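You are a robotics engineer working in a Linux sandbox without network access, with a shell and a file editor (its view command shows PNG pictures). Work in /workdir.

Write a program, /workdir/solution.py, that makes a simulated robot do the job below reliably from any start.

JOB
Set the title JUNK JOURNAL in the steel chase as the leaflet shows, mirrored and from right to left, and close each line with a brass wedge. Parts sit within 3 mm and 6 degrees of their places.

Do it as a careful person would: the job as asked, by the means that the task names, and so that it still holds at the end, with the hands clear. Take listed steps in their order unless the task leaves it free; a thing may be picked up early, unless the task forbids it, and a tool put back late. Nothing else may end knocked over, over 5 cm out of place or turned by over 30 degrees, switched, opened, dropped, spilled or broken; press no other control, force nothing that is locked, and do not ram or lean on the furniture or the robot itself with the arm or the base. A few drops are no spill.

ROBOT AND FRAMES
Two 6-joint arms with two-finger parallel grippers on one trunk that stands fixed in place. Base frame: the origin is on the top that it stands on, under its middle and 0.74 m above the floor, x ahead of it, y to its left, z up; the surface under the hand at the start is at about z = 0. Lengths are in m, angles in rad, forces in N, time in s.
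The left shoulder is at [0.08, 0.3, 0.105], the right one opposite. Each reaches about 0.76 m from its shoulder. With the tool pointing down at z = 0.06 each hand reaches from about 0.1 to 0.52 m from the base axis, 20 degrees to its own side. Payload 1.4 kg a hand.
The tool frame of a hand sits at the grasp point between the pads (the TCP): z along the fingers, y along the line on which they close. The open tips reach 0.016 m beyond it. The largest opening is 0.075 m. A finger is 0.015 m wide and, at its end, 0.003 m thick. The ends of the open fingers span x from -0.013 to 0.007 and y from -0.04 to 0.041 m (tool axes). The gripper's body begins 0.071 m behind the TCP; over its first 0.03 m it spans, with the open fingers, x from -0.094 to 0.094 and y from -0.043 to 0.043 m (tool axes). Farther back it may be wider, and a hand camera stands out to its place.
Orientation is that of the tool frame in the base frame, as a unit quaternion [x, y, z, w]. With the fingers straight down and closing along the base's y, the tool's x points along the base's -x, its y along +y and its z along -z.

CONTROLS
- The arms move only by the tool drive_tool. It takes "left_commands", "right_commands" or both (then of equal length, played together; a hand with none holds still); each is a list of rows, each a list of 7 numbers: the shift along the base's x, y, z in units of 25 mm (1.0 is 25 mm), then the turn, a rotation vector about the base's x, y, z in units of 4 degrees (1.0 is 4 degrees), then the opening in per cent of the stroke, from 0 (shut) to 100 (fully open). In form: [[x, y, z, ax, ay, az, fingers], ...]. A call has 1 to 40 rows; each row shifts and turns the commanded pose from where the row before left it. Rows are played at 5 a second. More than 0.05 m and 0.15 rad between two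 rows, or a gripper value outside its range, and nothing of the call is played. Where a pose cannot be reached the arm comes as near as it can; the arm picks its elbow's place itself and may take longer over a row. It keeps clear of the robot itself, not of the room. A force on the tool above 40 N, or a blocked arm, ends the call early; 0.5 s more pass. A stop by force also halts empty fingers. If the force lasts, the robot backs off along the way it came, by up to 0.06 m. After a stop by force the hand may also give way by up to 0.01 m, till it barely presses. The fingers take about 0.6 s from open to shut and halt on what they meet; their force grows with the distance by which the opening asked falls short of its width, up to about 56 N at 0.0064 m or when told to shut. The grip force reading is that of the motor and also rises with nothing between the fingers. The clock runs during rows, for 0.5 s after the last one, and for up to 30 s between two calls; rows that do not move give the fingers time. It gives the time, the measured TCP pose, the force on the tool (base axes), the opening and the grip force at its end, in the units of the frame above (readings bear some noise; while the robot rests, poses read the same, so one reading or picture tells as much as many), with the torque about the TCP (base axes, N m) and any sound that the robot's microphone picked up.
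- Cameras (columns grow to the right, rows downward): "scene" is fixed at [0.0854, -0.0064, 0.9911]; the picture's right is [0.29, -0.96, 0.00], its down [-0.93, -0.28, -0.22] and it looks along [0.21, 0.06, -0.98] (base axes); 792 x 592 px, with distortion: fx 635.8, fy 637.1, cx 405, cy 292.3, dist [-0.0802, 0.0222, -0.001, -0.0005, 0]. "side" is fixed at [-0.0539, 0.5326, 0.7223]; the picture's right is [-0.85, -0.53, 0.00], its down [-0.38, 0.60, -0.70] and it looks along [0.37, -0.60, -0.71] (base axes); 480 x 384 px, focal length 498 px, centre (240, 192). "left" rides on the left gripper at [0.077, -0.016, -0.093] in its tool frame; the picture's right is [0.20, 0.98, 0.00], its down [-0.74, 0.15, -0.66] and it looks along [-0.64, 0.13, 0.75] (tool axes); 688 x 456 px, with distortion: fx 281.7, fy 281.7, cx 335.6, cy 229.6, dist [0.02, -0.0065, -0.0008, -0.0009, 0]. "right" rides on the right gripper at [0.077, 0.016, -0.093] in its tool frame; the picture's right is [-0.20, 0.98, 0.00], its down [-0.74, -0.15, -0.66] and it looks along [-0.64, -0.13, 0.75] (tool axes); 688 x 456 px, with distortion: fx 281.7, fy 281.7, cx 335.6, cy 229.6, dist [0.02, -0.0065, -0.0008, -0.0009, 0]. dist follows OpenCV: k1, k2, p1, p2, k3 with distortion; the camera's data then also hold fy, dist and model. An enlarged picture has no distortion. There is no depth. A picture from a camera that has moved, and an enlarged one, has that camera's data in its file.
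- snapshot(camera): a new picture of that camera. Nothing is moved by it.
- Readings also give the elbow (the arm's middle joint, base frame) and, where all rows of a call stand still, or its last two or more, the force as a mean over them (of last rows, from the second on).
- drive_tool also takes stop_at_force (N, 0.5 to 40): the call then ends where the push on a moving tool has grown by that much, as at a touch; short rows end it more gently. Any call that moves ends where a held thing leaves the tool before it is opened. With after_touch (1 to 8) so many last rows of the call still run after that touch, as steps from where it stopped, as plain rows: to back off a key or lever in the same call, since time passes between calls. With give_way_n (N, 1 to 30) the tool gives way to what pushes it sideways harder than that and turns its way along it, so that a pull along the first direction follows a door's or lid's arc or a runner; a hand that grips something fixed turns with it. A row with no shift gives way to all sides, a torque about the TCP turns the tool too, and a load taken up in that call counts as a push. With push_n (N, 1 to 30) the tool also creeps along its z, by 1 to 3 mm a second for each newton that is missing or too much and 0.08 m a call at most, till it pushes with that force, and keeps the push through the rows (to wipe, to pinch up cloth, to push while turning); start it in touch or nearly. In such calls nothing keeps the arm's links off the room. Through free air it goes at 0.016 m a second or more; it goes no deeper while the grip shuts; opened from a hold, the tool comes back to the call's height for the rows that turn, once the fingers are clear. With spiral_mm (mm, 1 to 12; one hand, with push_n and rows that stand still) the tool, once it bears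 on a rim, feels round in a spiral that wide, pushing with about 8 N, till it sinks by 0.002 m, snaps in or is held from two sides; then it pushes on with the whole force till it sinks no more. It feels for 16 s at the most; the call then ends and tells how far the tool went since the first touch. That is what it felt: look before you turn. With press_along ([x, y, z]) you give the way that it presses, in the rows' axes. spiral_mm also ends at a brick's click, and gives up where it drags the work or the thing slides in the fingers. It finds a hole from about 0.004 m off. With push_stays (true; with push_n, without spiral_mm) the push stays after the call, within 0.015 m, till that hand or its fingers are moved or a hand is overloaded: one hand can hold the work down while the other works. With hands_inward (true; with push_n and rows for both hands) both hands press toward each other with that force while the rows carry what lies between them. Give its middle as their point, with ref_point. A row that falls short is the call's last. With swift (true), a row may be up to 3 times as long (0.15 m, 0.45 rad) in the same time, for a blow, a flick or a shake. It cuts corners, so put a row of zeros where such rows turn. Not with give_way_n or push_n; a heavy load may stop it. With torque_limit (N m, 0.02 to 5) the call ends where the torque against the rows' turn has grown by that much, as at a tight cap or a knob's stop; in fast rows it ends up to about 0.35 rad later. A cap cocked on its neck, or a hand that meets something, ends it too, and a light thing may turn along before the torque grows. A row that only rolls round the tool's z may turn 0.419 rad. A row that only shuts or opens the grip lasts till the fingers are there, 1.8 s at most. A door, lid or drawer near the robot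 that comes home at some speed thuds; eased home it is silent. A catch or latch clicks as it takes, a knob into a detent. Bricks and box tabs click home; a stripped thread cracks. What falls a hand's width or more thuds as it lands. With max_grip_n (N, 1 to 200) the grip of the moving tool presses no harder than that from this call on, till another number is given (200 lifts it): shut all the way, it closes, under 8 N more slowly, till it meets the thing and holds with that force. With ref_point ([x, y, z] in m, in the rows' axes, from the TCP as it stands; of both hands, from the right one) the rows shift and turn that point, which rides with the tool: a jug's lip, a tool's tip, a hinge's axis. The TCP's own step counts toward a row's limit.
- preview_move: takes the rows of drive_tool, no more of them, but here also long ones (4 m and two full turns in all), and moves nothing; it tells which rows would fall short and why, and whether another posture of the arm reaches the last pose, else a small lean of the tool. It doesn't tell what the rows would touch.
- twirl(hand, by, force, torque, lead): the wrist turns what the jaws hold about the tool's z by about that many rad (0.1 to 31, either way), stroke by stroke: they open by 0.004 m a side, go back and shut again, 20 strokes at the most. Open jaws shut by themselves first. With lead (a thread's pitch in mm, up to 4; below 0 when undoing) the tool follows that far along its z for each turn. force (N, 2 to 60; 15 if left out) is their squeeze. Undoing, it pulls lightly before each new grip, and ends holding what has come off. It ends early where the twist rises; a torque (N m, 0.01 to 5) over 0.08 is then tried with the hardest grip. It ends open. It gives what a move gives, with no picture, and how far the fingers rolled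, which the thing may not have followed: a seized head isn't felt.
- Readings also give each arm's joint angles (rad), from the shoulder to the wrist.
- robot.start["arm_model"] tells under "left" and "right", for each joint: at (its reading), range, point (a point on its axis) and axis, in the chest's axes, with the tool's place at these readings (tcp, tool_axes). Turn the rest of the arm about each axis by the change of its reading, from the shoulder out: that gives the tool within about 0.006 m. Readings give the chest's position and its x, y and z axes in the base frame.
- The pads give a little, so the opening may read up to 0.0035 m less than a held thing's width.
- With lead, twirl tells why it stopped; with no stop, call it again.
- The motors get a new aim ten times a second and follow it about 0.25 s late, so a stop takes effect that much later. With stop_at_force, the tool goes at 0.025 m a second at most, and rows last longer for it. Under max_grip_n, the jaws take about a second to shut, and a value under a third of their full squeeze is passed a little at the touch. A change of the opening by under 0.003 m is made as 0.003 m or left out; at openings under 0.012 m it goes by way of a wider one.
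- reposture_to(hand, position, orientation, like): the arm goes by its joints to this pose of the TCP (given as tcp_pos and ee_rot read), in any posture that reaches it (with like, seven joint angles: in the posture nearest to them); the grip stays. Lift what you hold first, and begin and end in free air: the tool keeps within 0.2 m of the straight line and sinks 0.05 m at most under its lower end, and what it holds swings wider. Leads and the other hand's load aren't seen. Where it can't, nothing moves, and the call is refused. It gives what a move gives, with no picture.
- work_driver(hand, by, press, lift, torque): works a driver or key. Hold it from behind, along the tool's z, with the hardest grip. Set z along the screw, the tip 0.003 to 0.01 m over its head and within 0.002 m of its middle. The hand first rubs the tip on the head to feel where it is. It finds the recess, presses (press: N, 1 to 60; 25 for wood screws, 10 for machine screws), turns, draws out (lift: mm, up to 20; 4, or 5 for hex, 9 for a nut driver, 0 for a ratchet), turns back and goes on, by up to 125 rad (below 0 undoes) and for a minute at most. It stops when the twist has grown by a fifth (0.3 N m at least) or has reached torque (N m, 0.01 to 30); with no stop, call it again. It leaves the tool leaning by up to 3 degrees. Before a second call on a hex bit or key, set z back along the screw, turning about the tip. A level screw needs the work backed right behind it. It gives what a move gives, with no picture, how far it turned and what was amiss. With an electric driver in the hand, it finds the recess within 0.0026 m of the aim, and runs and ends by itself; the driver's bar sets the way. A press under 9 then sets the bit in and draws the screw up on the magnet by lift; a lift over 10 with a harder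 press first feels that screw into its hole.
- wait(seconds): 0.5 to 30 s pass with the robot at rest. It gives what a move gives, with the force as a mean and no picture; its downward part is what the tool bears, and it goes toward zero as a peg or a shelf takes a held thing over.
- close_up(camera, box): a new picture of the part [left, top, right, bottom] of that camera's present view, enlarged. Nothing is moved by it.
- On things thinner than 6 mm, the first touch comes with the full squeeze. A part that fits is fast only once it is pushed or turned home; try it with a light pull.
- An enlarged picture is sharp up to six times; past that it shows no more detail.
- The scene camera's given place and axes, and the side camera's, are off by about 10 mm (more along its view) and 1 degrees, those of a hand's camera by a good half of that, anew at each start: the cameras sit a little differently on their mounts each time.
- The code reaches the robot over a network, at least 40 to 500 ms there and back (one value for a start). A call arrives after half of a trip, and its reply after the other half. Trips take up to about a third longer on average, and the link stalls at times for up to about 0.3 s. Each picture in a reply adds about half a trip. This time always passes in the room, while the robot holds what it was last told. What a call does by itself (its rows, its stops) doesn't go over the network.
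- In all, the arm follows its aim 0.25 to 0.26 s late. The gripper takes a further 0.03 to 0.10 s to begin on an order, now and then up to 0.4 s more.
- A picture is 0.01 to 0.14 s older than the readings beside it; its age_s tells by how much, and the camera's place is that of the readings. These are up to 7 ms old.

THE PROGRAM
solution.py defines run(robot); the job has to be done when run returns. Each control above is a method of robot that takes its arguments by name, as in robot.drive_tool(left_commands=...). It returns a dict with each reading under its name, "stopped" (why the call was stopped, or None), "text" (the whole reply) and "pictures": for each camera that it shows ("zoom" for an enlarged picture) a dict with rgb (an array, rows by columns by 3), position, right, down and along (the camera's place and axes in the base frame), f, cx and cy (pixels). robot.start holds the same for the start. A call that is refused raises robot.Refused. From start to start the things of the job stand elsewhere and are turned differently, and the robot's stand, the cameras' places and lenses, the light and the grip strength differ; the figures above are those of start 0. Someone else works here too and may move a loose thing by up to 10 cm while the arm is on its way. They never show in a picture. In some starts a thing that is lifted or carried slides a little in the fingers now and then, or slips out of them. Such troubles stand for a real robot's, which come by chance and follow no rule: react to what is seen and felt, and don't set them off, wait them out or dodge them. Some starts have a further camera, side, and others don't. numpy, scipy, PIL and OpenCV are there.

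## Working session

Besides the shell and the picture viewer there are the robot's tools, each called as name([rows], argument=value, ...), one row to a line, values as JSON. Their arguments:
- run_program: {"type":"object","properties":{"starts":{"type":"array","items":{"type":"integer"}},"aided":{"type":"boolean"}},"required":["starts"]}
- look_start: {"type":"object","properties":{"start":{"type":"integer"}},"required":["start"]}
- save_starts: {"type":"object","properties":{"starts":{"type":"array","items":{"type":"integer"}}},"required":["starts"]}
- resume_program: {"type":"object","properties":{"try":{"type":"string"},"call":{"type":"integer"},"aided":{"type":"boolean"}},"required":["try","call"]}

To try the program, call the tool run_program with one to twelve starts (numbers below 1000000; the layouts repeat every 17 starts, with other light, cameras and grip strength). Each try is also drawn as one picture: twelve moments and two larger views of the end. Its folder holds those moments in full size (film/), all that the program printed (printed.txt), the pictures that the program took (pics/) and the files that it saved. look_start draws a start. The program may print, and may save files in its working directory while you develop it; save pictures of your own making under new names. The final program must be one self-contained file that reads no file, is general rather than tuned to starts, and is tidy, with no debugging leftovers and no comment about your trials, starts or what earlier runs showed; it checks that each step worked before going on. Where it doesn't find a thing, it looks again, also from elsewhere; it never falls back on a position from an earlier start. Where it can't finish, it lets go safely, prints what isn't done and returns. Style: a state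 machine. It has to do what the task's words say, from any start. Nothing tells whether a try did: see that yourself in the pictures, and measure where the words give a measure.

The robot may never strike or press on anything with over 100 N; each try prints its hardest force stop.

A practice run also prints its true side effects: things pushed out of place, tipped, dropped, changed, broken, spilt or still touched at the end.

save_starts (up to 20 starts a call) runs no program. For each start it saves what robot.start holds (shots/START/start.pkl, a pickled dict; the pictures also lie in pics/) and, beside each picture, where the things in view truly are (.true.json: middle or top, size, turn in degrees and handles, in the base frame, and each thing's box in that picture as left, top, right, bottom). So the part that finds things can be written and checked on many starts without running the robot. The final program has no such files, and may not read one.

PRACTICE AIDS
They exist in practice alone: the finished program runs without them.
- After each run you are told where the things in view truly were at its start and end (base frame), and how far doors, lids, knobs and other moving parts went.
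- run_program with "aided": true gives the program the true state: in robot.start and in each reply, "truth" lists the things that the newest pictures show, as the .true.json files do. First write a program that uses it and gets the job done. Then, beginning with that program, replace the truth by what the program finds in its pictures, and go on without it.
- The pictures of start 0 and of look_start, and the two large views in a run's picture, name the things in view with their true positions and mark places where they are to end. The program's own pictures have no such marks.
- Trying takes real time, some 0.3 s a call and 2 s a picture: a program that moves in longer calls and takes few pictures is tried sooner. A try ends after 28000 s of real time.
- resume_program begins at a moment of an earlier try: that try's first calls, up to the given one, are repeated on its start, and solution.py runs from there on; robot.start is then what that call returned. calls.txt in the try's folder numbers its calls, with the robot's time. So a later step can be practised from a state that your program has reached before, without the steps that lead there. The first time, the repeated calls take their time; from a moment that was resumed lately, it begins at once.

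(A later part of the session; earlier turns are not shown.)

run_program(starts=[175,182,184,185,186,187,188,189], aided=true)

```text
start 175: the program ran to its end; ended at 1995 s after 910 calls; force stops 0; side effects: none; picture: runs/035_start175/film.png
truly, at the start (base frame, m): type chase middle [0.368, -0.001, 0.008], turned -88.0 degrees; letter j block middle [0.104, -0.047, 0.012], turned 118.0 degrees; letter u block middle [0.316, 0.158, 0.012], turned -113.0 degrees; letter n block middle [0.484, -0.028, 0.012], turned -96.0 degrees; letter k block middle [0.276, 0.217, 0.012], turned -41.0 degrees; brass wedge middle [0.252, -0.173, 0.011], turned 99.0 degrees; letter j block middle [0.256, 0.036, 0.012], turned -44.0 degrees; letter o block middle [0.502, 0.092, 0.012], turned -102.0 degrees; letter u block middle [0.443, 0.242, 0.012], turned -61.0 degrees; letter r block middle [0.268, 0.115, 0.012], turned 71.0 degrees; letter n block middle [0.412, -0.201, 0.012], turned -48.0 degrees; letter a block middle [0.502, -0.122, 0.012], turned 73.0 degrees; letter l block middle [0.251, -0.072, 0.012], turned 0.0 degrees; brass wedge middle [0.35, -0.174, 0.011], turned 45.0 degrees; purple ticket pack middle [0.257, 0.395, 0.007], turned -87.0 degrees; green ticket pack middle [0.257, 0.469, 0.007], turned -94.0 degrees
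truly, at the end (base frame, m): type chase middle [0.368, -0.001, 0.008], turned -88.0 degrees; letter j block middle [0.34, -0.073, 0.019], turned -88.0 degrees; letter u block middle [0.399, -0.022, 0.019], turned -88.0 degrees; letter n block middle [0.338, 0.007, 0.019], turned -88.0 degrees; letter k block middle [0.397, 0.02, 0.019], turned -88.0 degrees; brass wedge middle [0.335, 0.067, 0.018], turned -88.0 degrees; letter j block middle [0.399, -0.04, 0.019], turned -88.0 degrees; letter o block middle [0.339, -0.053, 0.019], turned -88.0 degrees; letter u block middle [0.339, -0.032, 0.019], turned -88.0 degrees; letter r block middle [0.338, -0.013, 0.019], turned -88.0 degrees; letter n block middle [0.398, -0.001, 0.019], turned 92.0 degrees; letter a block middle [0.336, 0.03, 0.019], turned -88.0 degrees; letter l block middle [0.336, 0.051, 0.019], turned -88.0 degrees; brass wedge middle [0.396, 0.039, 0.018], turned 92.0 degrees; page rest middle [0.12, -0.562, 0.006], turned -90.0 degrees; music section middle [0.05, -0.562, 0.013], turned -89.0 degrees
carry: out of reach
test drop mid W
carry: test drop
test drop mid R
carry: test drop
Both lines are set and wedged.
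robot time 1995 cpu 231 pics 342 calls 910

start 182: the program ran to its end; ended at 2709 s after 1483 calls; force stops 0; side effects: none; picture: runs/035_start182/film.png
truly, at the start (base frame, m): type chase middle [0.353, 0.062, 0.008], turned -77.0 degrees; letter j block middle [0.328, -0.294, 0.012], turned -43.0 degrees; letter u block middle [0.171, 0.213, 0.012], turned 74.0 degrees; letter n block middle [0.454, -0.255, 0.012], turned -174.0 degrees; letter k block middle [0.463, -0.162, 0.012], turned 47.0 degrees; brass wedge middle [0.082, -0.146, 0.011], turned -38.0 degrees; letter j block middle [0.31, 0.237, 0.012], turned 167.0 degrees; letter o block middle [0.49, -0.02, 0.012], turned 164.0 degrees; letter u block middle [0.487, 0.093, 0.012], turned 77.0 degrees; letter r block middle [0.244, 0.249, 0.012], turned 75.0 degrees; letter n block middle [0.499, -0.079, 0.012], turned -123.0 degrees; letter a block middle [0.378, -0.199, 0.012], turned 145.0 degrees; letter l block middle [0.506, 0.249, 0.012], turned -75.0 degrees; brass wedge middle [0.267, -0.195, 0.011], turned -121.0 degrees; purple ticket pack middle [0.257, 0.395, 0.007], turned -87.0 degrees; green ticket pack middle [0.257, 0.469, 0.007], turned -94.0 degrees
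truly, at the end (base frame, m): type chase middle [0.353, 0.062, 0.008], turned -77.0 degrees; letter j block middle [0.34, -0.014, 0.019], turned -77.0 degrees; letter u block middle [0.387, 0.048, 0.019], turned -77.0 degrees; letter n block middle [0.382, 0.069, 0.019], turned -77.0 degrees; letter k block middle [0.377, 0.091, 0.019], turned -77.0 degrees; brass wedge middle [0.307, 0.125, 0.018], turned 103.0 degrees; letter j block middle [0.391, 0.031, 0.019], turned -77.0 degrees; letter o block middle [0.336, 0.005, 0.019], turned 103.0 degrees; letter u block middle [0.331, 0.026, 0.019], turned -77.0 degrees; letter r block middle [0.326, 0.045, 0.019], turned -77.0 degrees; letter n block middle [0.322, 0.064, 0.019], turned -77.0 degrees; letter a block middle [0.316, 0.088, 0.019], turned -75.0 degrees; letter l block middle [0.311, 0.108, 0.019], turned -77.0 degrees; brass wedge middle [0.25, 0.129, 0.007], turned -120.0 degrees; music section middle [0.05, -0.562, 0.013], turned -89.0 degrees; page rest middle [0.12, -0.562, 0.006], turned -90.0 degrees
test drop mid N
carry: test drop
carry: stopped in row 20 (left hand): the held thing left the tool; the commanded pose is now the measured one
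test drop mid U
carry: test drop
approach: U isn't where it was seen
test drop ontop A
carry: test drop
inspect: a part doesn't sit in its place
test drop over W
line_up: test drop
grasp: the fingers don't come down beside W
inspect: a part doesn't sit in its place
lower: the part doesn't enter the slot
Both lines are set and wedged.
robot time 2709 cpu 400 pics 623 calls 1483

start 184: the program ran to its end; ended at 1756 s after 1000 calls; force stops 0; side effects: none; picture: runs/035_start184/film.png
truly, at the start (base frame, m): type chase middle [0.38, -0.331, 0.008], turned -87.0 degrees; letter j block middle [0.239, -0.5, 0.012], turned 6.0 degrees; letter u block middle [0.488, -0.342, 0.012], turned -178.0 degrees; letter n block middle [0.346, -0.557, 0.012], turned 82.0 degrees; letter k block middle [0.215, -0.158, 0.012], turned -174.0 degrees; brass wedge middle [0.277, -0.54, 0.011], turned -29.0 degrees; letter j block middle [0.496, -0.237, 0.012], turned 137.0 degrees; letter o block middle [0.46, -0.126, 0.012], turned -3.0 degrees; letter u block middle [0.106, -0.12, 0.012], turned -124.0 degrees; letter r block middle [0.245, -0.232, 0.012], turned 81.0 degrees; letter n block middle [0.155, -0.481, 0.012], turned -80.0 degrees; letter a block middle [0.262, -0.356, 0.012], turned 68.0 degrees; letter l block middle [0.196, -0.057, 0.012], turned -157.0 degrees; brass wedge middle [0.22, -0.439, 0.011], turned -179.0 degrees; ticket rack middle [0.377, 0.23, 0.023], turned -90.0 degrees; keeper bar middle [0.48, 0.23, 0.011], turned -88.0 degrees
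truly, at the end (base frame, m): type chase middle [0.38, -0.331, 0.008], turned -87.0 degrees; letter j block middle [0.354, -0.403, 0.019], turned -87.0 degrees; letter u block middle [0.411, -0.35, 0.019], turned -87.0 degrees; letter n block middle [0.41, -0.33, 0.019], turned -87.0 degrees; letter k block middle [0.409, -0.308, 0.019], turned -87.0 degrees; brass wedge middle [0.408, -0.29, 0.018], turned 93.0 degrees; letter j block middle [0.412, -0.368, 0.019], turned -87.0 degrees; letter o block middle [0.353, -0.383, 0.019], turned -87.0 degrees; letter u block middle [0.351, -0.362, 0.019], turned -87.0 degrees; letter r block middle [0.351, -0.343, 0.019], turned -87.0 degrees; letter n block middle [0.349, -0.323, 0.019], turned 93.0 degrees; letter a block middle [0.348, -0.3, 0.019], turned -86.0 degrees; letter l block middle [0.347, -0.279, 0.019], turned -87.0 degrees; brass wedge middle [0.346, -0.262, 0.018], turned -86.0 degrees; orange ticket pack middle [0.257, 0.341, 0.007], turned -83.0 degrees; marbled section middle [0.05, -0.824, 0.013], turned -89.0 degrees
test drop ontop U
carry: test drop
test drop over W
line_up: test drop
test drop over O
line_up: test drop
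test drop mid L
carry: test drop
Both lines are set and wedged.
robot time 1756 cpu 332 pics 468 calls 1000

start 185: the program ran to its end; ended at 2479 s after 1247 calls; force stops 0; side effects: none; picture: runs/035_start185/film.png
truly, at the start (base frame, m): type chase middle [0.383, 0.0, 0.008], turned -92.0 degrees; letter j block middle [0.412, -0.265, 0.012], turned 71.0 degrees; letter u block middle [0.242, 0.134, 0.012], turned 167.0 degrees; letter n block middle [0.231, -0.047, 0.012], turned 22.0 degrees; letter k block middle [0.298, 0.143, 0.012], turned -57.0 degrees; brass wedge middle [0.192, -0.18, 0.011], turned -49.0 degrees; letter j block middle [0.396, 0.169, 0.012], turned 132.0 degrees; letter o block middle [0.191, 0.046, 0.012], turned -164.0 degrees; letter u block middle [0.459, 0.253, 0.012], turned 14.0 degrees; letter r block middle [0.38, 0.233, 0.012], turned -24.0 degrees; letter n block middle [0.498, -0.037, 0.012], turned 57.0 degrees; letter a block middle [0.203, -0.099, 0.012], turned 81.0 degrees; letter l block middle [0.49, -0.125, 0.012], turned 147.0 degrees; brass wedge middle [0.279, -0.184, 0.011], turned 73.0 degrees; purple ticket pack middle [0.257, 0.395, 0.007], turned -87.0 degrees; green ticket pack middle [0.257, 0.469, 0.007], turned -94.0 degrees
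truly, at the end (base frame, m): type chase middle [0.383, 0.0, 0.008], turned -92.0 degrees; letter j block middle [0.35, -0.07, 0.019], turned -92.0 degrees; letter u block middle [0.352, -0.029, 0.019], turned -92.0 degrees; letter n block middle [0.413, -0.002, 0.019], turned 88.0 degrees; letter k block middle [0.414, 0.02, 0.019], turned -92.0 degrees; brass wedge middle [0.414, 0.039, 0.018], turned -93.0 degrees; letter j block middle [0.411, -0.04, 0.019], turned -92.0 degrees; letter o block middle [0.351, -0.05, 0.019], turned -92.0 degrees; letter u block middle [0.412, -0.023, 0.019], turned -92.0 degrees; letter r block middle [0.352, -0.01, 0.019], turned -92.0 degrees; letter n block middle [0.353, 0.011, 0.019], turned 88.0 degrees; letter a block middle [0.354, 0.034, 0.019], turned -93.0 degrees; letter l block middle [0.355, 0.055, 0.019], turned -93.0 degrees; brass wedge middle [0.356, 0.072, 0.018], turned 88.0 degrees; music section middle [0.05, -0.562, 0.013], turned -89.0 degrees; page rest middle [0.12, -0.562, 0.006], turned -90.0 degrees
test drop mid J
carry: test drop
test drop over O
line_up: test drop
test drop ontop L
carry: test drop
test drop mid W
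carry: test drop
lower: the part doesn't enter the slot
lower: the part doesn't enter the slot
Both lines are set and wedged.
robot time 2478 cpu 352 pics 536 calls 1247

start 186: the program ran to its end; ended at 1847 s after 1117 calls; force stops 0; side effects: none; picture: runs/035_start186/film.png
truly, at the start (base frame, m): type chase middle [0.394, -0.02, 0.008], turned -96.0 degrees; letter j block middle [0.389, -0.263, 0.012], turned 162.0 degrees; letter u block middle [0.233, 0.096, 0.012], turned -98.0 degrees; letter n block middle [0.35, -0.229, 0.012], turned 1.0 degrees; letter k block middle [0.247, 0.003, 0.012], turned 161.0 degrees; brass wedge middle [0.291, -0.138, 0.011], turned 36.0 degrees; letter j block middle [0.347, 0.148, 0.012], turned -47.0 degrees; letter o block middle [0.266, -0.073, 0.012], turned -161.0 degrees; letter u block middle [0.49, 0.206, 0.012], turned 60.0 degrees; letter r block middle [0.355, 0.284, 0.012], turned 17.0 degrees; letter n block middle [0.307, -0.291, 0.012], turned -158.0 degrees; letter a block middle [0.504, -0.069, 0.012], turned 52.0 degrees; letter l block middle [0.222, 0.055, 0.012], turned -77.0 degrees; brass wedge middle [0.247, -0.205, 0.011], turned 12.0 degrees; purple ticket pack middle [0.257, 0.345, 0.007], turned -87.0 degrees; green ticket pack middle [0.257, 0.419, 0.007], turned -94.0 degrees
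truly, at the end (base frame, m): type chase middle [0.394, -0.02, 0.008], turned -96.0 degrees; letter j block middle [0.419, -0.062, 0.019], turned -96.0 degrees; letter u block middle [0.421, -0.044, 0.019], turned -96.0 degrees; letter n block middle [0.365, -0.007, 0.019], turned 84.0 degrees; letter k block middle [0.426, -0.002, 0.019], turned -96.0 degrees; brass wedge middle [0.427, 0.015, 0.018], turned 84.0 degrees; letter j block middle [0.356, -0.087, 0.019], turned -96.0 degrees; letter o block middle [0.358, -0.068, 0.019], turned -96.0 degrees; letter u block middle [0.36, -0.046, 0.019], turned -96.0 degrees; letter r block middle [0.363, -0.027, 0.019], turned -96.0 degrees; letter n block middle [0.423, -0.024, 0.019], turned -96.0 degrees; letter a block middle [0.368, 0.016, 0.019], turned -96.0 degrees; letter l block middle [0.37, 0.036, 0.019], turned -97.0 degrees; brass wedge middle [0.371, 0.054, 0.018], turned -97.0 degrees; marbled section middle [0.05, -0.524, 0.013], turned -89.0 degrees; music section middle [0.05, -0.612, 0.013], turned -89.0 degrees
test drop mid K
carry: test drop
lower: the part doesn't enter the slot
test drop over A
line_up: test drop
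test drop over W
line_up: test drop
Both lines are set and wedged.
robot time 1847 cpu 338 pics 500 calls 1117

start 187: the program ran to its end; ended at 2118 s after 1208 calls; force stops 0; side effects: none; picture: runs/035_start187/film.png
truly, at the start (base frame, m): type chase middle [0.361, 0.056, 0.008], turned 1.0 degrees; letter j block middle [0.373, -0.313, 0.012], turned -57.0 degrees; letter u block middle [0.355, 0.183, 0.012], turned -147.0 degrees; letter n block middle [0.397, -0.059, 0.012], turned -43.0 degrees; letter k block middle [0.31, 0.289, 0.012], turned -47.0 degrees; brass wedge middle [0.179, -0.142, 0.011], turned 94.0 degrees; letter j block middle [0.21, 0.116, 0.012], turned 79.0 degrees; letter o block middle [0.373, -0.217, 0.012], turned 9.0 degrees; letter u block middle [0.203, -0.023, 0.012], turned 81.0 degrees; letter r block middle [0.261, 0.28, 0.012], turned 139.0 degrees; letter n block middle [0.503, 0.004, 0.012], turned 144.0 degrees; letter a block middle [0.455, -0.064, 0.012], turned 63.0 degrees; letter l block middle [0.488, -0.143, 0.012], turned 89.0 degrees; brass wedge middle [0.269, -0.196, 0.011], turned -58.0 degrees; purple ticket pack middle [0.257, 0.345, 0.007], turned -87.0 degrees; green ticket pack middle [0.257, 0.419, 0.007], turned -94.0 degrees
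truly, at the end (base frame, m): type chase middle [0.361, 0.056, 0.008], turned 1.0 degrees; letter j block middle [0.4, 0.087, 0.019], turned 1.0 degrees; letter u block middle [0.391, 0.027, 0.019], turned 1.0 degrees; letter n block middle [0.361, 0.086, 0.019], turned 1.0 degrees; letter k block middle [0.34, 0.086, 0.019], turned 1.0 degrees; brass wedge middle [0.322, 0.085, 0.018], turned -179.0 degrees; letter j block middle [0.432, 0.027, 0.019], turned 1.0 degrees; letter o block middle [0.413, 0.027, 0.019], turned 1.0 degrees; letter u block middle [0.382, 0.086, 0.019], turned 1.0 degrees; letter r block middle [0.372, 0.026, 0.019], turned 1.0 degrees; letter n block middle [0.352, 0.026, 0.019], turned -179.0 degrees; letter a block middle [0.329, 0.026, 0.019], turned 1.0 degrees; letter l block middle [0.308, 0.025, 0.019], turned 1.0 degrees; brass wedge middle [0.29, 0.025, 0.018], turned 2.0 degrees; marbled section middle [0.05, -0.524, 0.013], turned -89.0 degrees; music section middle [0.05, -0.612, 0.013], turned -89.0 degrees
test drop ontop K
carry: test drop
inspect: a part doesn't sit in its place
test drop over W
line_up: test drop
carry: stopped in row 5 (left hand): the held thing left the tool; the commanded pose is now the measured one
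inspect: a part doesn't sit in its place
test drop over W
line_up: test drop
Both lines are set and wedged.
robot time 2118 cpu 353 pics 533 calls 1208

start 188: the program ran to its end; ended at 2259 s after 1265 calls; force stops 0; side effects: none; picture: runs/035_start188/film.png
truly, at the start (base frame, m): type chase middle [0.401, 0.037, 0.008], turned 172.0 degrees; letter j block middle [0.183, 0.096, 0.012], turned -50.0 degrees; letter u block middle [0.22, 0.244, 0.012], turned 68.0 degrees; letter n block middle [0.19, -0.157, 0.012], turned -13.0 degrees; letter k block middle [0.437, 0.269, 0.012], turned 79.0 degrees; brass wedge middle [0.376, -0.217, 0.011], turned 25.0 degrees; letter j block middle [0.294, 0.174, 0.012], turned -176.0 degrees; letter o block middle [0.308, -0.159, 0.012], turned 127.0 degrees; letter u block middle [0.429, 0.176, 0.012], turned 74.0 degrees; letter r block middle [0.297, 0.267, 0.012], turned 66.0 degrees; letter n block middle [0.476, 0.166, 0.012], turned -163.0 degrees; letter a block middle [0.399, -0.147, 0.012], turned -18.0 degrees; letter l block middle [0.187, 0.012, 0.012], turned 114.0 degrees; brass wedge middle [0.286, -0.269, 0.011], turned 64.0 degrees; purple ticket pack middle [0.257, 0.395, 0.007], turned -87.0 degrees; green ticket pack middle [0.257, 0.469, 0.007], turned -94.0 degrees
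truly, at the end (base frame, m): type chase middle [0.401, 0.037, 0.008], turned 172.0 degrees; letter j block middle [0.335, 0.077, 0.019], turned 172.0 degrees; letter u block middle [0.376, 0.071, 0.019], turned 172.0 degrees; letter n block middle [0.397, 0.007, 0.019], turned -8.0 degrees; letter k block middle [0.418, 0.005, 0.019], turned 172.0 degrees; brass wedge middle [0.435, 0.002, 0.018], turned -8.0 degrees; letter j block middle [0.358, 0.013, 0.019], turned 172.0 degrees; letter o block middle [0.355, 0.074, 0.019], turned 172.0 degrees; letter u block middle [0.376, 0.01, 0.019], turned 172.0 degrees; letter r block middle [0.395, 0.069, 0.019], turned 172.0 degrees; letter n block middle [0.415, 0.066, 0.019], turned 172.0 degrees; letter a block middle [0.438, 0.063, 0.019], turned 172.0 degrees; letter l block middle [0.458, 0.06, 0.019], turned 172.0 degrees; brass wedge middle [0.476, 0.057, 0.018], turned -8.0 degrees; music section middle [0.05, -0.562, 0.013], turned -89.0 degrees; page rest middle [0.12, -0.562, 0.006], turned -90.0 degrees
test drop over J
line_up: test drop
test drop ontop K
carry: test drop
test drop mid J
carry: test drop
carry: stopped in row 6 (left hand): the held thing left the tool; the commanded pose is now the measured one
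test drop over W
line_up: test drop
Both lines are set and wedged.
robot time 2259 cpu 441 pics 557 calls 1265

start 189: the program ran to its end; ended at 1108 s after 727 calls; force stops 0; side effects: none; picture: runs/035_start189/film.png
truly, at the start (base frame, m): type chase middle [0.378, -0.223, 0.008], turned -89.0 degrees; letter j block middle [0.277, -0.26, 0.012], turned -45.0 degrees; letter u block middle [0.234, -0.176, 0.012], turned -39.0 degrees; letter n block middle [0.434, -0.491, 0.012], turned 15.0 degrees; letter k block middle [0.492, -0.256, 0.012], turned -56.0 degrees; brass wedge middle [0.259, -0.471, 0.011], turned 136.0 degrees; letter j block middle [0.148, 0.053, 0.012], turned -94.0 degrees; letter o block middle [0.335, -0.449, 0.012], turned -59.0 degrees; letter u block middle [0.204, -0.421, 0.012], turned 120.0 degrees; letter r block middle [0.155, -0.101, 0.012], turned -46.0 degrees; letter n block middle [0.476, -0.327, 0.012], turned 169.0 degrees; letter a block middle [0.451, -0.432, 0.012], turned -145.0 degrees; letter l block middle [0.473, -0.203, 0.012], turned 54.0 degrees; brass wedge middle [0.305, -0.369, 0.011], turned 24.0 degrees; ticket rack middle [0.377, 0.33, 0.023], turned -90.0 degrees; keeper bar middle [0.48, 0.33, 0.011], turned -88.0 degrees
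truly, at the end (base frame, m): type chase middle [0.378, -0.223, 0.008], turned -89.0 degrees; letter j block middle [0.349, -0.295, 0.019], turned -89.0 degrees; letter u block middle [0.408, -0.244, 0.019], turned -88.0 degrees; letter n block middle [0.408, -0.223, 0.019], turned 91.0 degrees; letter k block middle [0.407, -0.201, 0.019], turned -89.0 degrees; brass wedge middle [0.346, -0.153, 0.018], turned -89.0 degrees; letter j block middle [0.408, -0.262, 0.019], turned -89.0 degrees; letter o block middle [0.349, -0.275, 0.019], turned -89.0 degrees; letter u block middle [0.348, -0.254, 0.019], turned -89.0 degrees; letter r block middle [0.348, -0.235, 0.019], turned -89.0 degrees; letter n block middle [0.348, -0.214, 0.019], turned -89.0 degrees; letter a block middle [0.347, -0.191, 0.019], turned -89.0 degrees; letter l block middle [0.347, -0.17, 0.019], turned -89.0 degrees; brass wedge middle [0.407, -0.182, 0.018], turned 91.0 degrees; marbled section middle [0.05, -0.724, 0.013], turned -89.0 degrees; orange ticket pack middle [0.257, 0.441, 0.007], turned -83.0 degrees
test drop over W
line_up: test drop
test drop ontop U
carry: test drop
inspect: a part doesn't sit in its place
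test drop ontop R
carry: test drop
inspect: a part doesn't sit in its place
grasp: N isn't where it was seen
grasp: the fingers don't come down beside N
Both lines are set and wedged.
robot time 1108 cpu 180 pics 311 calls 727
```

```bash
cd /workdir; grep -nE "seat W|INSPECTED|PRINT|DROP|PLAN" runs/035_start182/log.txt | cut -c1-260 | tail -80
```

```text
488: 744.0 PLAN J right cost 3.1 detour to [ 323.6 -298.9    0.     0.     0.   180. ] from [ 323.6 -298.9    0.     0.     0.   -43.1] hold [ -0.   -1.1 -26.2  -0.    0.  -90. ] open 32
512: 784.2 PLAN J right cost 0.0 final from [ 323.8 -299.    -0.7    0.     0.2  180. ] hold [  -0.5    0.   -26.2   -0.    -0.  -180. ] open 41
551: 839.9 PLAN O left cost 0.8 final from [487.9 -25.6   0.    0.    0.  -16.1] hold [  7.3   0.  -27.2   0.  -30.    0. ] open 41
609: 912.2 PLAN U left cost 1.0 final from [488.   88.2   0.    0.    0.   76.8] hold [  5.4   0.  -26.2   0.    0.    0. ] open 41
624: 945.7 DROP mid U [366.  43.  50.]
627: 949.4 PRINT carry: test drop
638: 958.8    seat W [-0.3 -0.1  0.2] 1.00/1.00
649: 963.6    seat W None 0.43/0.63
660: 971.0    seat W None 0.61/0.72
671: 976.1    seat W [-0.6  2.9  0.3] 0.76/0.84
676: 976.1 INSPECTED J[ 0.5  0.3 -0.2] U[0.8 0.4 0.2] N[ 0.8  0.1 -0.4] K[-0.8  0.4  0.2] W[-0.5  1.4  0.2] J[0.3 0.1 0.3] O[-0.3  0.6  0.4]
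726:1066.5 PLAN U right cost 9.1 detour to [243.4   9.1  17.1 130.4 -34.9  91.3] from [ 319.1   54.6   28.7   19.5 -178.6   -0.7] hold [ -7.    0.    1.5   0.  150.    0. ] open 30
765:1141.6    seat W [-0.4  0.1  0.1] 1.00/1.00
776:1146.4    seat W None 0.45/0.65
787:1153.3    seat W None 0.67/0.72
798:1158.1    seat W [-0.5  3.   0.1] 0.78/0.84
803:1158.1 INSPECTED J[ 0.5  0.4 -0.2] U[0.7 0.5 0.2] N[ 0.8  0.1 -0.5] K[-0.8  0.5  0.2] W[-0.4  1.5  0.1] J[0.3 0.2 0.3] O[-0.3  0.6  0.4]
836:1233.1 PLAN U right cost 3.9 detour to [243.    4.9   3.3   5.2  19.5 -29.7] from [243.    4.9  15.2  23.7  87.5 -24.8] hold [  11.3    0.   -18.6   90.    -0.  -155.9] open 41
866:1308.9 PLAN U right cost 0.0 final from [242.5   2.4   2.6   0.1   0.7 149.5] hold [  -1.1    0.   -26.2   -0.    -0.  -180. ] open 41
869:1320.1 PRINT approach: U isn't where it was seen
879:1327.8 PLAN U right cost 0.0 final from [245.  103.3   0.    0.    0.  149.9] hold [  -1.1    0.   -26.2   -0.    -0.  -180. ] open 41
923:1403.9 PLAN R left cost 0.1 final from [244.3 246.2   0.    0.    0.   74.1] hold [  5.1   0.  -27.1   0.  -10.    0. ] open 41
969:1456.8 PLAN N left cost 8.1 detour to [ 260.1   10.9   10.9  110.4   29.6 -110.4] from [501.8  37.2   7.9   8.4  89.4  -8.2] hold [  12.5    0.    -4.6   -0.  -120.    -0. ] open 41
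1002:1529.5 PLAN N left cost 7.5 detour to [252.2  -1.8  10.9  -0.  -90.   -0. ] from [ 240.6   -1.8   18.5 -123.   -33.5 -100. ] hold [-11.5   0.  -13.1   0.   90.    0. ] open 41
1034:1627.2 PLAN N right cost 3.6 detour to [250.    5.1   1.9  13.1  -3.5 149.5] from [252.4   2.9  10.1   0.1 -89.9  -0.2] hold [-11.8   0.  -20.2   0.   50.    0. ] open 41
1060:1690.2 PLAN N left cost 0.1 final from [251.6  -0.    2.9  -0.4  -0.1 -30.2] hold [  3.3   0.  -27.1   0.  -10.    0. ] open 41
1107:1750.0 PLAN A right cost 0.1 final from [ 374.8 -203.8    0.     0.     0.   144.3] hold [  -3.2    0.   -27.1  -15.7   -0.  -179.3] open 41
1121:1779.4 DROP ontop A [387.  59.  51.]
1124:1783.3 PRINT carry: test drop
1135:1803.4    seat W [-0.5  0.   0.1] 0.92/1.00
1149:1808.6    seat W None 0.47/0.64
1163:1816.0    seat W None 0.69/0.72
1177:1821.0    seat W None 0.73/0.84
1184:1821.0 PRINT inspect: a part doesn't sit in its place
1285:1949.0 PLAN A left cost 3.1 detour to [250.    5.2   0.    0.    0.    0. ] from [379.4  51.   31.   -0.2   0.1 -67.8] hold [  3.    0.  -26.2   0.    0.    0. ] open 41
1317:2005.1    seat W [-0.3 -0.5  0.1] 1.00/1.00
1330:2009.9    seat W None 0.42/0.66
1343:2017.0    seat W None 0.70/0.72
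1356:2023.2    seat W None 0.55/0.85
1364:2023.2 INSPECTED J[ 0.6 -0.1 -0.1] N[ 0.7 -0.8 -0.1] K[-0.7  0.   0.2] W[-0.3 -0.5  0.1] J[ 0.7 -0.3  0.5] O[ 0.9  0.2 -0.1] U[ 1.1  0.2 -0.1] R[1.3 0.3 0.2] N[1.4 0.3 0.1] U[ 0.8 -0.6  0.3]
1366:2023.2 PLAN A left cost 0.0 final from [248.6   6.6   3.8  -0.6   0.   -0. ] hold [  3.    0.  -26.2   0.    0.    0. ] open 41
1405:2074.7 PLAN L left cost 0.1 final from [507.6 245.    0.    0.    0.  -75.6] hold [  5.7   0.  -27.1   0.  -10.    0. ] open 41
1445:2123.9 PLAN W right cost 1.0 final from [ 266.5 -201.2    0.    -0.    -0.  -121. ] hold [  -1.2    0.   -27.4  -31.3   -0.  -177.3] open 41
1460:2148.4 DROP over W [309. 120.  50.]
1463:2153.1 PRINT line_up: test drop
1474:2174.1    seat W [-0.4  0.1  0.2] 0.97/1.00
1483:2174.1    seat W None 0.46/0.54
1490:2179.1    seat W None 0.47/0.63
1499:2179.1    seat W None 0.48/0.58
1506:2186.4    seat W None 0.70/0.72
1515:2186.4    seat W None 0.75/0.40
1522:2191.5    seat W None 0.71/0.84
1531:2191.5    seat W None 0.52/0.90
1533:2191.5 INSPECTED J[ 0.5  0.3 -0.3] N[ 0.6 -0.5 -0.1] K[-0.8  0.4  0.1] W[-0.4  0.1  0.2] J[0.5 0.1 0.6] O[0.9 0.5 0.2] U[1.1 0.5 0.2] R[1.3 0.5 0.8] N[1.5 0.6 0.2] U[ 0.8 -0.2  0.3] A[1.7 0.5 0.2] L[ 1.9 -0.   0.4]
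1574:2256.9 PLAN W left cost 5.1 detour to [215.  110.3   0.    0.    0.    0. ] from [309.9 125.1   9.2  18.5 -14.1 -75.4] hold [ -0.   -1.  -26.6  -7.9   7.9  89.8] open 19
1598:2299.6 PRINT grasp: the fingers don't come down beside W
1641:2360.0 PLAN W left cost 6.8 detour to [215.  110.2   0.    0.    0.   30. ] from [306.9 119.9   4.9  -0.1  -0.4 102.6] hold [   0.5    0.   -26.2   -0.    -0.  -180. ] open 47
1664:2406.7    seat W [-0.6  2.4  0.3] 0.79/0.84
1673:2406.7    seat W None 0.23/0.72
1680:2412.0    seat W None 0.65/0.72
1689:2412.0    seat W None 0.39/0.42
1696:2419.2    seat W None 0.42/0.66
1705:2419.2    seat W None 0.48/0.56
1712:2424.3    seat W [-0.3 -0.1  0.1] 1.00/1.00
1721:2424.3    seat W None 0.66/0.65
1722:2424.3 PRINT inspect: a part doesn't sit in its place
1778:2524.1 PLAN L left cost 0.2 final from [ 201.6  103.3    2.9   -0.9   -0.  -150.1] hold [  5.7   0.  -27.1   0.  -10.    0. ] open 41
1818:2582.4 PLAN W left cost 0.4 final from [319.9 222.5  -6.3   2.2  -0.7  30.5] hold [  7.4   0.  -27.4   0.  -20.    0. ] open 41
1859:2640.9 PRINT lower: the part doesn't enter the slot
1898:2675.4    seat W None 0.71/0.63
1908:2683.8    seat W None 0.63/0.84
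1917:2683.8    seat W [-0.6  0.3 -0.4] 0.92/0.70
1924:2688.8    seat W None 0.68/0.72
1933:2688.8    seat W None 0.74/0.35
1940:2696.1    seat W None 0.42/0.66
1949:2696.1    seat W [-0.1 -0.4 -0.3] 0.91/0.58
1956:2701.1    seat W [-0.2 -0.1  0. ] 1.00/1.00
1965:2701.1    seat W [-0.5 -0.1 -1.2] 0.82/0.57
1967:2701.1 INSPECTED J[ 0.5  0.3 -0.3] N[ 0.6 -0.4 -0.1] K[-0.7  0.4  0.1] W[-0.2 -0.1  0. ] J[0.4 0.1 0.3] O[0.9 0.5 0.3] U[ 1.1  0.4 -0.1] R[1.4 0.4 0.5] N[1.5 0.4 0.1] U[ 0.8 -0.1  0.3] A[0.6 0.3 1.3] L[ 0.5  0.5 -0.2] W[-0.5 -0.1 -0.4]
1970:2708.7 PRINT Both lines are set and wedged.
```

```bash
cd /workdir; cat src/65_bench.py
```

```text
# ---------------------------------------------------------------- what lies on the bench

SURE = 0.72
LIKELY = 0.6
# How far a fit may stray from its guess: along, then about, the shape's own axes.
ON_TABLE = [5 * MM, 5 * MM, 6 * MM, 2 * DEG, 2 * DEG, 6 * DEG]
IN_SLOT = [3 * MM, 1 * MM, 0.03 * MM, 0.1 * DEG, 0.1 * DEG, 3 * DEG]
ANYHOW = [8 * MM] * 3 + [8 * DEG] * 3


def rank_of(match):
    """A wedge's plain outline also fits a letter's block, so a letter that fits counts for more."""
    return match.support + 0.2 * (match.shape.kind != WEDGE)


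def identify(view, point):
    """The part that stands upright near a point, or None."""
    guesses = [(SHAPES[kind], pose(point * [1, 1, 0], Z * yaw * DEG))
               for kind in WIDTH for yaw in range(0, 180 if kind in SYMMETRIC else 360, 10)]
    matches = [refine(view, shape, T, ON_TABLE) for _, shape, T in search(view, guesses, 14 * MM)[:8]]
    matches = [match for match in matches if match.support > SURE and match.seen > 0.5]
    return max(matches, key=rank_of, default=None)


def evidence(view, match):
    """The length of confirmed edge less that of unconfirmed edge, in model points."""
    return (2 * match.support - 1) * len(view.edges_of(match.shape, match.T).points)


def total_evidence(views, reading):
    return sum(map(evidence, views, reading))


def grounded(match, ceiling):
    """A wrong face of a part can fit too, at a wrong distance. So a match counts only if it rests low."""
    foot = lowest(match.T, corners_of(match.shape.size))
    return match if -14 * MM < foot < ceiling + 14 * MM else match._replace(support=0.0)


def find_box(view, point, kinds, ceiling):
    """The best fit of a part that lies or leans in any way near a point."""
    turns = [pose(turn=Z * yaw * DEG) @ pose(turn=X * tilt * DEG) @ pose(turn=axis * np.pi / 2)
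             for axis in (0 * X, Y, Z) for tilt in range(0, 360, 15) for yaw in range(0, 180, 12)]
    guesses = [(SHAPES[kind], pose(point) @ turn @ pose(-Z * BODY / 2)) for kind in kinds for turn in turns]
    found = search(view, guesses, 16 * MM, pose(point))[:25]
    matches = [grounded(refine(view, shape, T, ANYHOW), ceiling) for _, shape, T in found]
    return max(matches, key=partial(evidence, view))


def reading_of(views, box, kinds, ceiling):
    """The way of filling a box with a part that the views confirm best, as one match for each view."""
    readings = []
    for kind, rest, quarter in product(kinds, RESTS, range(4)):
        T = box.T @ pose(Z * BODY / 2, Z * quarter * np.pi / 2) @ rest @ pose(-Z * BODY / 2)
        guesses, plane = [(SHAPES[kind], T)], pose(centre_of(T))
        matches = [locate(view, guesses, 6 * MM, ANYHOW, plane=plane) for view in views]
        readings.append([grounded(match, ceiling) for match in matches])
    return max(readings, key=partial(total_evidence, views))


def read_part(views, point, kinds, ceiling, earlier):
    """What the views show at a point, given the reading of all but the last; empty if it is no part."""
    match = None if earlier else identify(views[0], point)
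    if match and match.shape.kind != WEDGE:
        return [match]
    readings = [reading_of(views, max(earlier, key=merit_of), kinds, ceiling)] if earlier else []
    if not readings or merit_of(readings[0][-1]) < 0.8:
        box = find_box(views[-1], point, kinds, ceiling)
        readings += [reading_of(views, box, kinds, ceiling)] if merit_of(box) > 0.5 else []
    best = max(readings, key=partial(total_evidence, views), default=[])
    return best if any(merit_of(match) > 0.5 for match in best) else []


def shows_letter(views, reading):
    """Whether the last view leaves no doubt, since it shows the letter itself."""
    if not reading or reading[-1].shape.kind == WEDGE:
        return False
    match = reading[-1]
    return merit_of(match) > SURE and unit(views[-1].eye - centre_of(match.T)) @ match.T[:3, 2] > 0.4


def find_chase_near(view, T, spread):
    """The chase's fit at T or a little along its slots; failing that, in a wider and wider circle."""
    fits = [refine(view, CHASE, T @ pose(X * shift * MM), spread) for shift in (0, -4, 4, -8, 8)]
    match = max(fits, key=lambda fit: merit_of(fit) + 0.02 * (fit is fits[0]))
    for turns, radius in ((range(-8, 9, 2), 0.05), (range(0, 360, 3), 0.15)):
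        if merit_of(match) < 0.85:
            found = locate(view, turns_of(CHASE, T, turns), radius, [10 * MM] * 3 + [3 * DEG] * 3)
            match = found if merit_of(found) > merit_of(match) + 0.1 else match
    return match


class Bench:
    """The chase, the parts that are seated in it (in its frame), the loose parts, and other things."""

    def __init__(self):
        self.chase = np.eye(4)
        self.seated = {}
        self.loose = []
        self.clutter = []

    def move_chase(self, T):
        """Gives the chase a new pose. Loose parts that lie on it go along."""
        for part in self.strays:
            part.T = T @ inv(self.chase) @ part.T
        self.chase = T

    @property
    def strays(self):
        return [part for part in self.loose if self.is_on_chase(part.centre)]

    @property
    def empty(self):
        return [place for place in PLACES if place not in self.seated]

    @property
    def missing(self):
        return Counter(place.kind for place in self.empty) - Counter(part.kind for part in self.loose)

    @property
    def surplus(self):
        return Counter(part.kind for part in self.loose) - Counter(place.kind for place in self.empty)

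    def boxes(self, but=None):
        """The boxes of the parts, but for one loose part or place."""
        seated = [Part(place.kind, self.chase @ T) for place, T in self.seated.items() if place is not but]
        return [part.box for part in self.loose + seated if part is not but]

    def obstacles(self, but=None):
        return self.boxes(but) + [(self.chase @ T, size) for T, size in WALLS]

    def explains(self, point):
        distance = (12 if self.is_on_chase(point) and point[2] > RIM else 19) * MM
        return any(norm(point - centre_of(T)) < distance for T, _ in self.boxes())

    def double_of(self, part):
        return next((other for other in self.loose if other.is_like(part)), None)

    def part_of(self, reading):
        """The part that a reading shows, or None. The leaflets' drawings look like parts that lean or lie."""
        if not reading:
            return None
        part, least = Part(reading[-1].shape.kind, max(reading, key=merit_of).T), SURE
        if part.centre[0] > Planner.FAR_EDGE and not self.is_on_chase(part.centre):
            if part.up[2] < np.cos(10 * DEG):
                return None
            least = 0.85 if part.rest or part.kind == WEDGE else SURE
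        return part if np.median([merit_of(match) for match in reading]) > least else None

    def note(self, part):
        """Takes in a part that was seen closely."""
        double = self.double_of(part)
        if double:
            double.T = part.T
        elif not self.explains(part.centre):
            self.loose.append(part)

    def is_on_chase(self, point):
        return is_over(self.chase, point)

    def ceiling_at(self, point):
        """The highest level on which a part may rest near a point."""
        is_near_chase = distance_to_box(point[None] * [1, 1, 0], self.chase, CHASE_SIZE) < BODY
        return FLOOR + BODY if is_near_chase else 0

    def is_in_slot(self, T, place):
        """Whether a part at T stands in the slot so that it only has to be slid to its place."""
        return is_within(six_of(inv(self.chase @ place.T) @ T), 10, 3, 5, 10, 10, 12)

    def stand_in(self, point):
        """A vague part for what lies askew at a point of the chase."""
        return Part(next(iter(self.missing)), pose([*point[:2], FLOOR], Z * yaw_of(self.chase)), True)

    def unseat(self, place):
        self.loose.append(Part(place.kind, self.chase @ self.seated.pop(place)))

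    def free_spots(self, part):
        """Clear places on the table, between the arms and the chase, to put a part down on."""
        things = [other.centre for other in self.loose if other is not part] + self.clutter
        grid = [np.array([x, y, 0]) for x in np.arange(0.18, 0.4, 0.035)
                for y in self.chase[1, 3] * 0.7 + np.arange(-0.21, 0.22, 0.035)]
        free = [spot for spot in [part.T[:3, 3] * [1, 1, 0], *grid]
                if all(norm((spot - thing)[:2]) > 60 * MM for thing in things)
                and distance_to_box(spot[None], self.chase, CHASE_SIZE) > 45 * MM]
        spots = []
        for spot in sorted(free, key=lambda spot: norm(spot - part.centre) + abs(spot[0] - 0.24)):
            if all(norm(spot - other) > 0.08 for other in spots):
                spots.append(spot)
        return spots[:7]

    def fit_chase(self, view, in_hand=()):
        """Corrects the chase's pose by a close-up."""
        view.blockers = [*self.boxes(), *in_hand]
        match = refine(view, CHASE, self.chase, [1.5 * MM] * 3 + [0.3 * DEG] * 3)
        if match.support > 0.5:
            self.move_chase(match.T)
        return match.support > 0.5

    def anchor(self, view, in_hand=(), but=None):
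        """Seen lengthwise, the chase's edges hardly tell how far along it things are; its letters do."""
        shifts = []
        for place, T in self.seated.items():
            if place is not but and place.kind != WEDGE and view.shows(carry(self.chase @ T, Z * BODY)):
                seen = self.fit_seated(view, place, in_hand)
                shifts += [] if seen is None else [seen[0, 3] - T[0, 3]]
        shift = np.median(shifts or [0])
        self.move_chase(self.chase @ pose(X * (shift - np.clip(shift, -0.7 * MM, 0.7 * MM))))

    def fit_loose(self, view, part, radius):
        """The best match of a loose part near its pose. In a slot, the chase tells its height."""
        spread = ON_TABLE if tilt_of(part.T) < 6 * DEG else ANYHOW
        if self.is_on_chase(part.centre):
            radius, local = min(radius, 8 * MM), inv(self.chase) @ part.T
            if spread is ON_TABLE and abs(local[2, 3] - FLOOR) < 4.5 * MM and self.fit_chase(view):
                part.T, spread = self.chase @ upright(local, FLOOR), IN_SLOT
        view.blockers = self.obstacles(part)
        guesses = turns_of(part.shape, part.T, range(-10, 11, 5))
        return locate(view, guesses, radius, spread, plane=pose(part.centre))

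    def fit_seated(self, view, place, in_hand=()):
        """The pose in the chase at which a close-up shows a place's part standing, or None."""
        view.blockers = [*self.obstacles(place), *in_hand]
        guesses = turns_of(SHAPES[place.kind], self.chase @ place.T, (-4, 0, 4))
        radius, least = (4 * MM, 0.75) if place.kind == WEDGE else (9 * MM, LIKELY)
        match = locate(view, guesses, radius, IN_SLOT, tries=2)
        return inv(self.chase) @ match.T if match.support > least and match.seen > 0.25 else None
```

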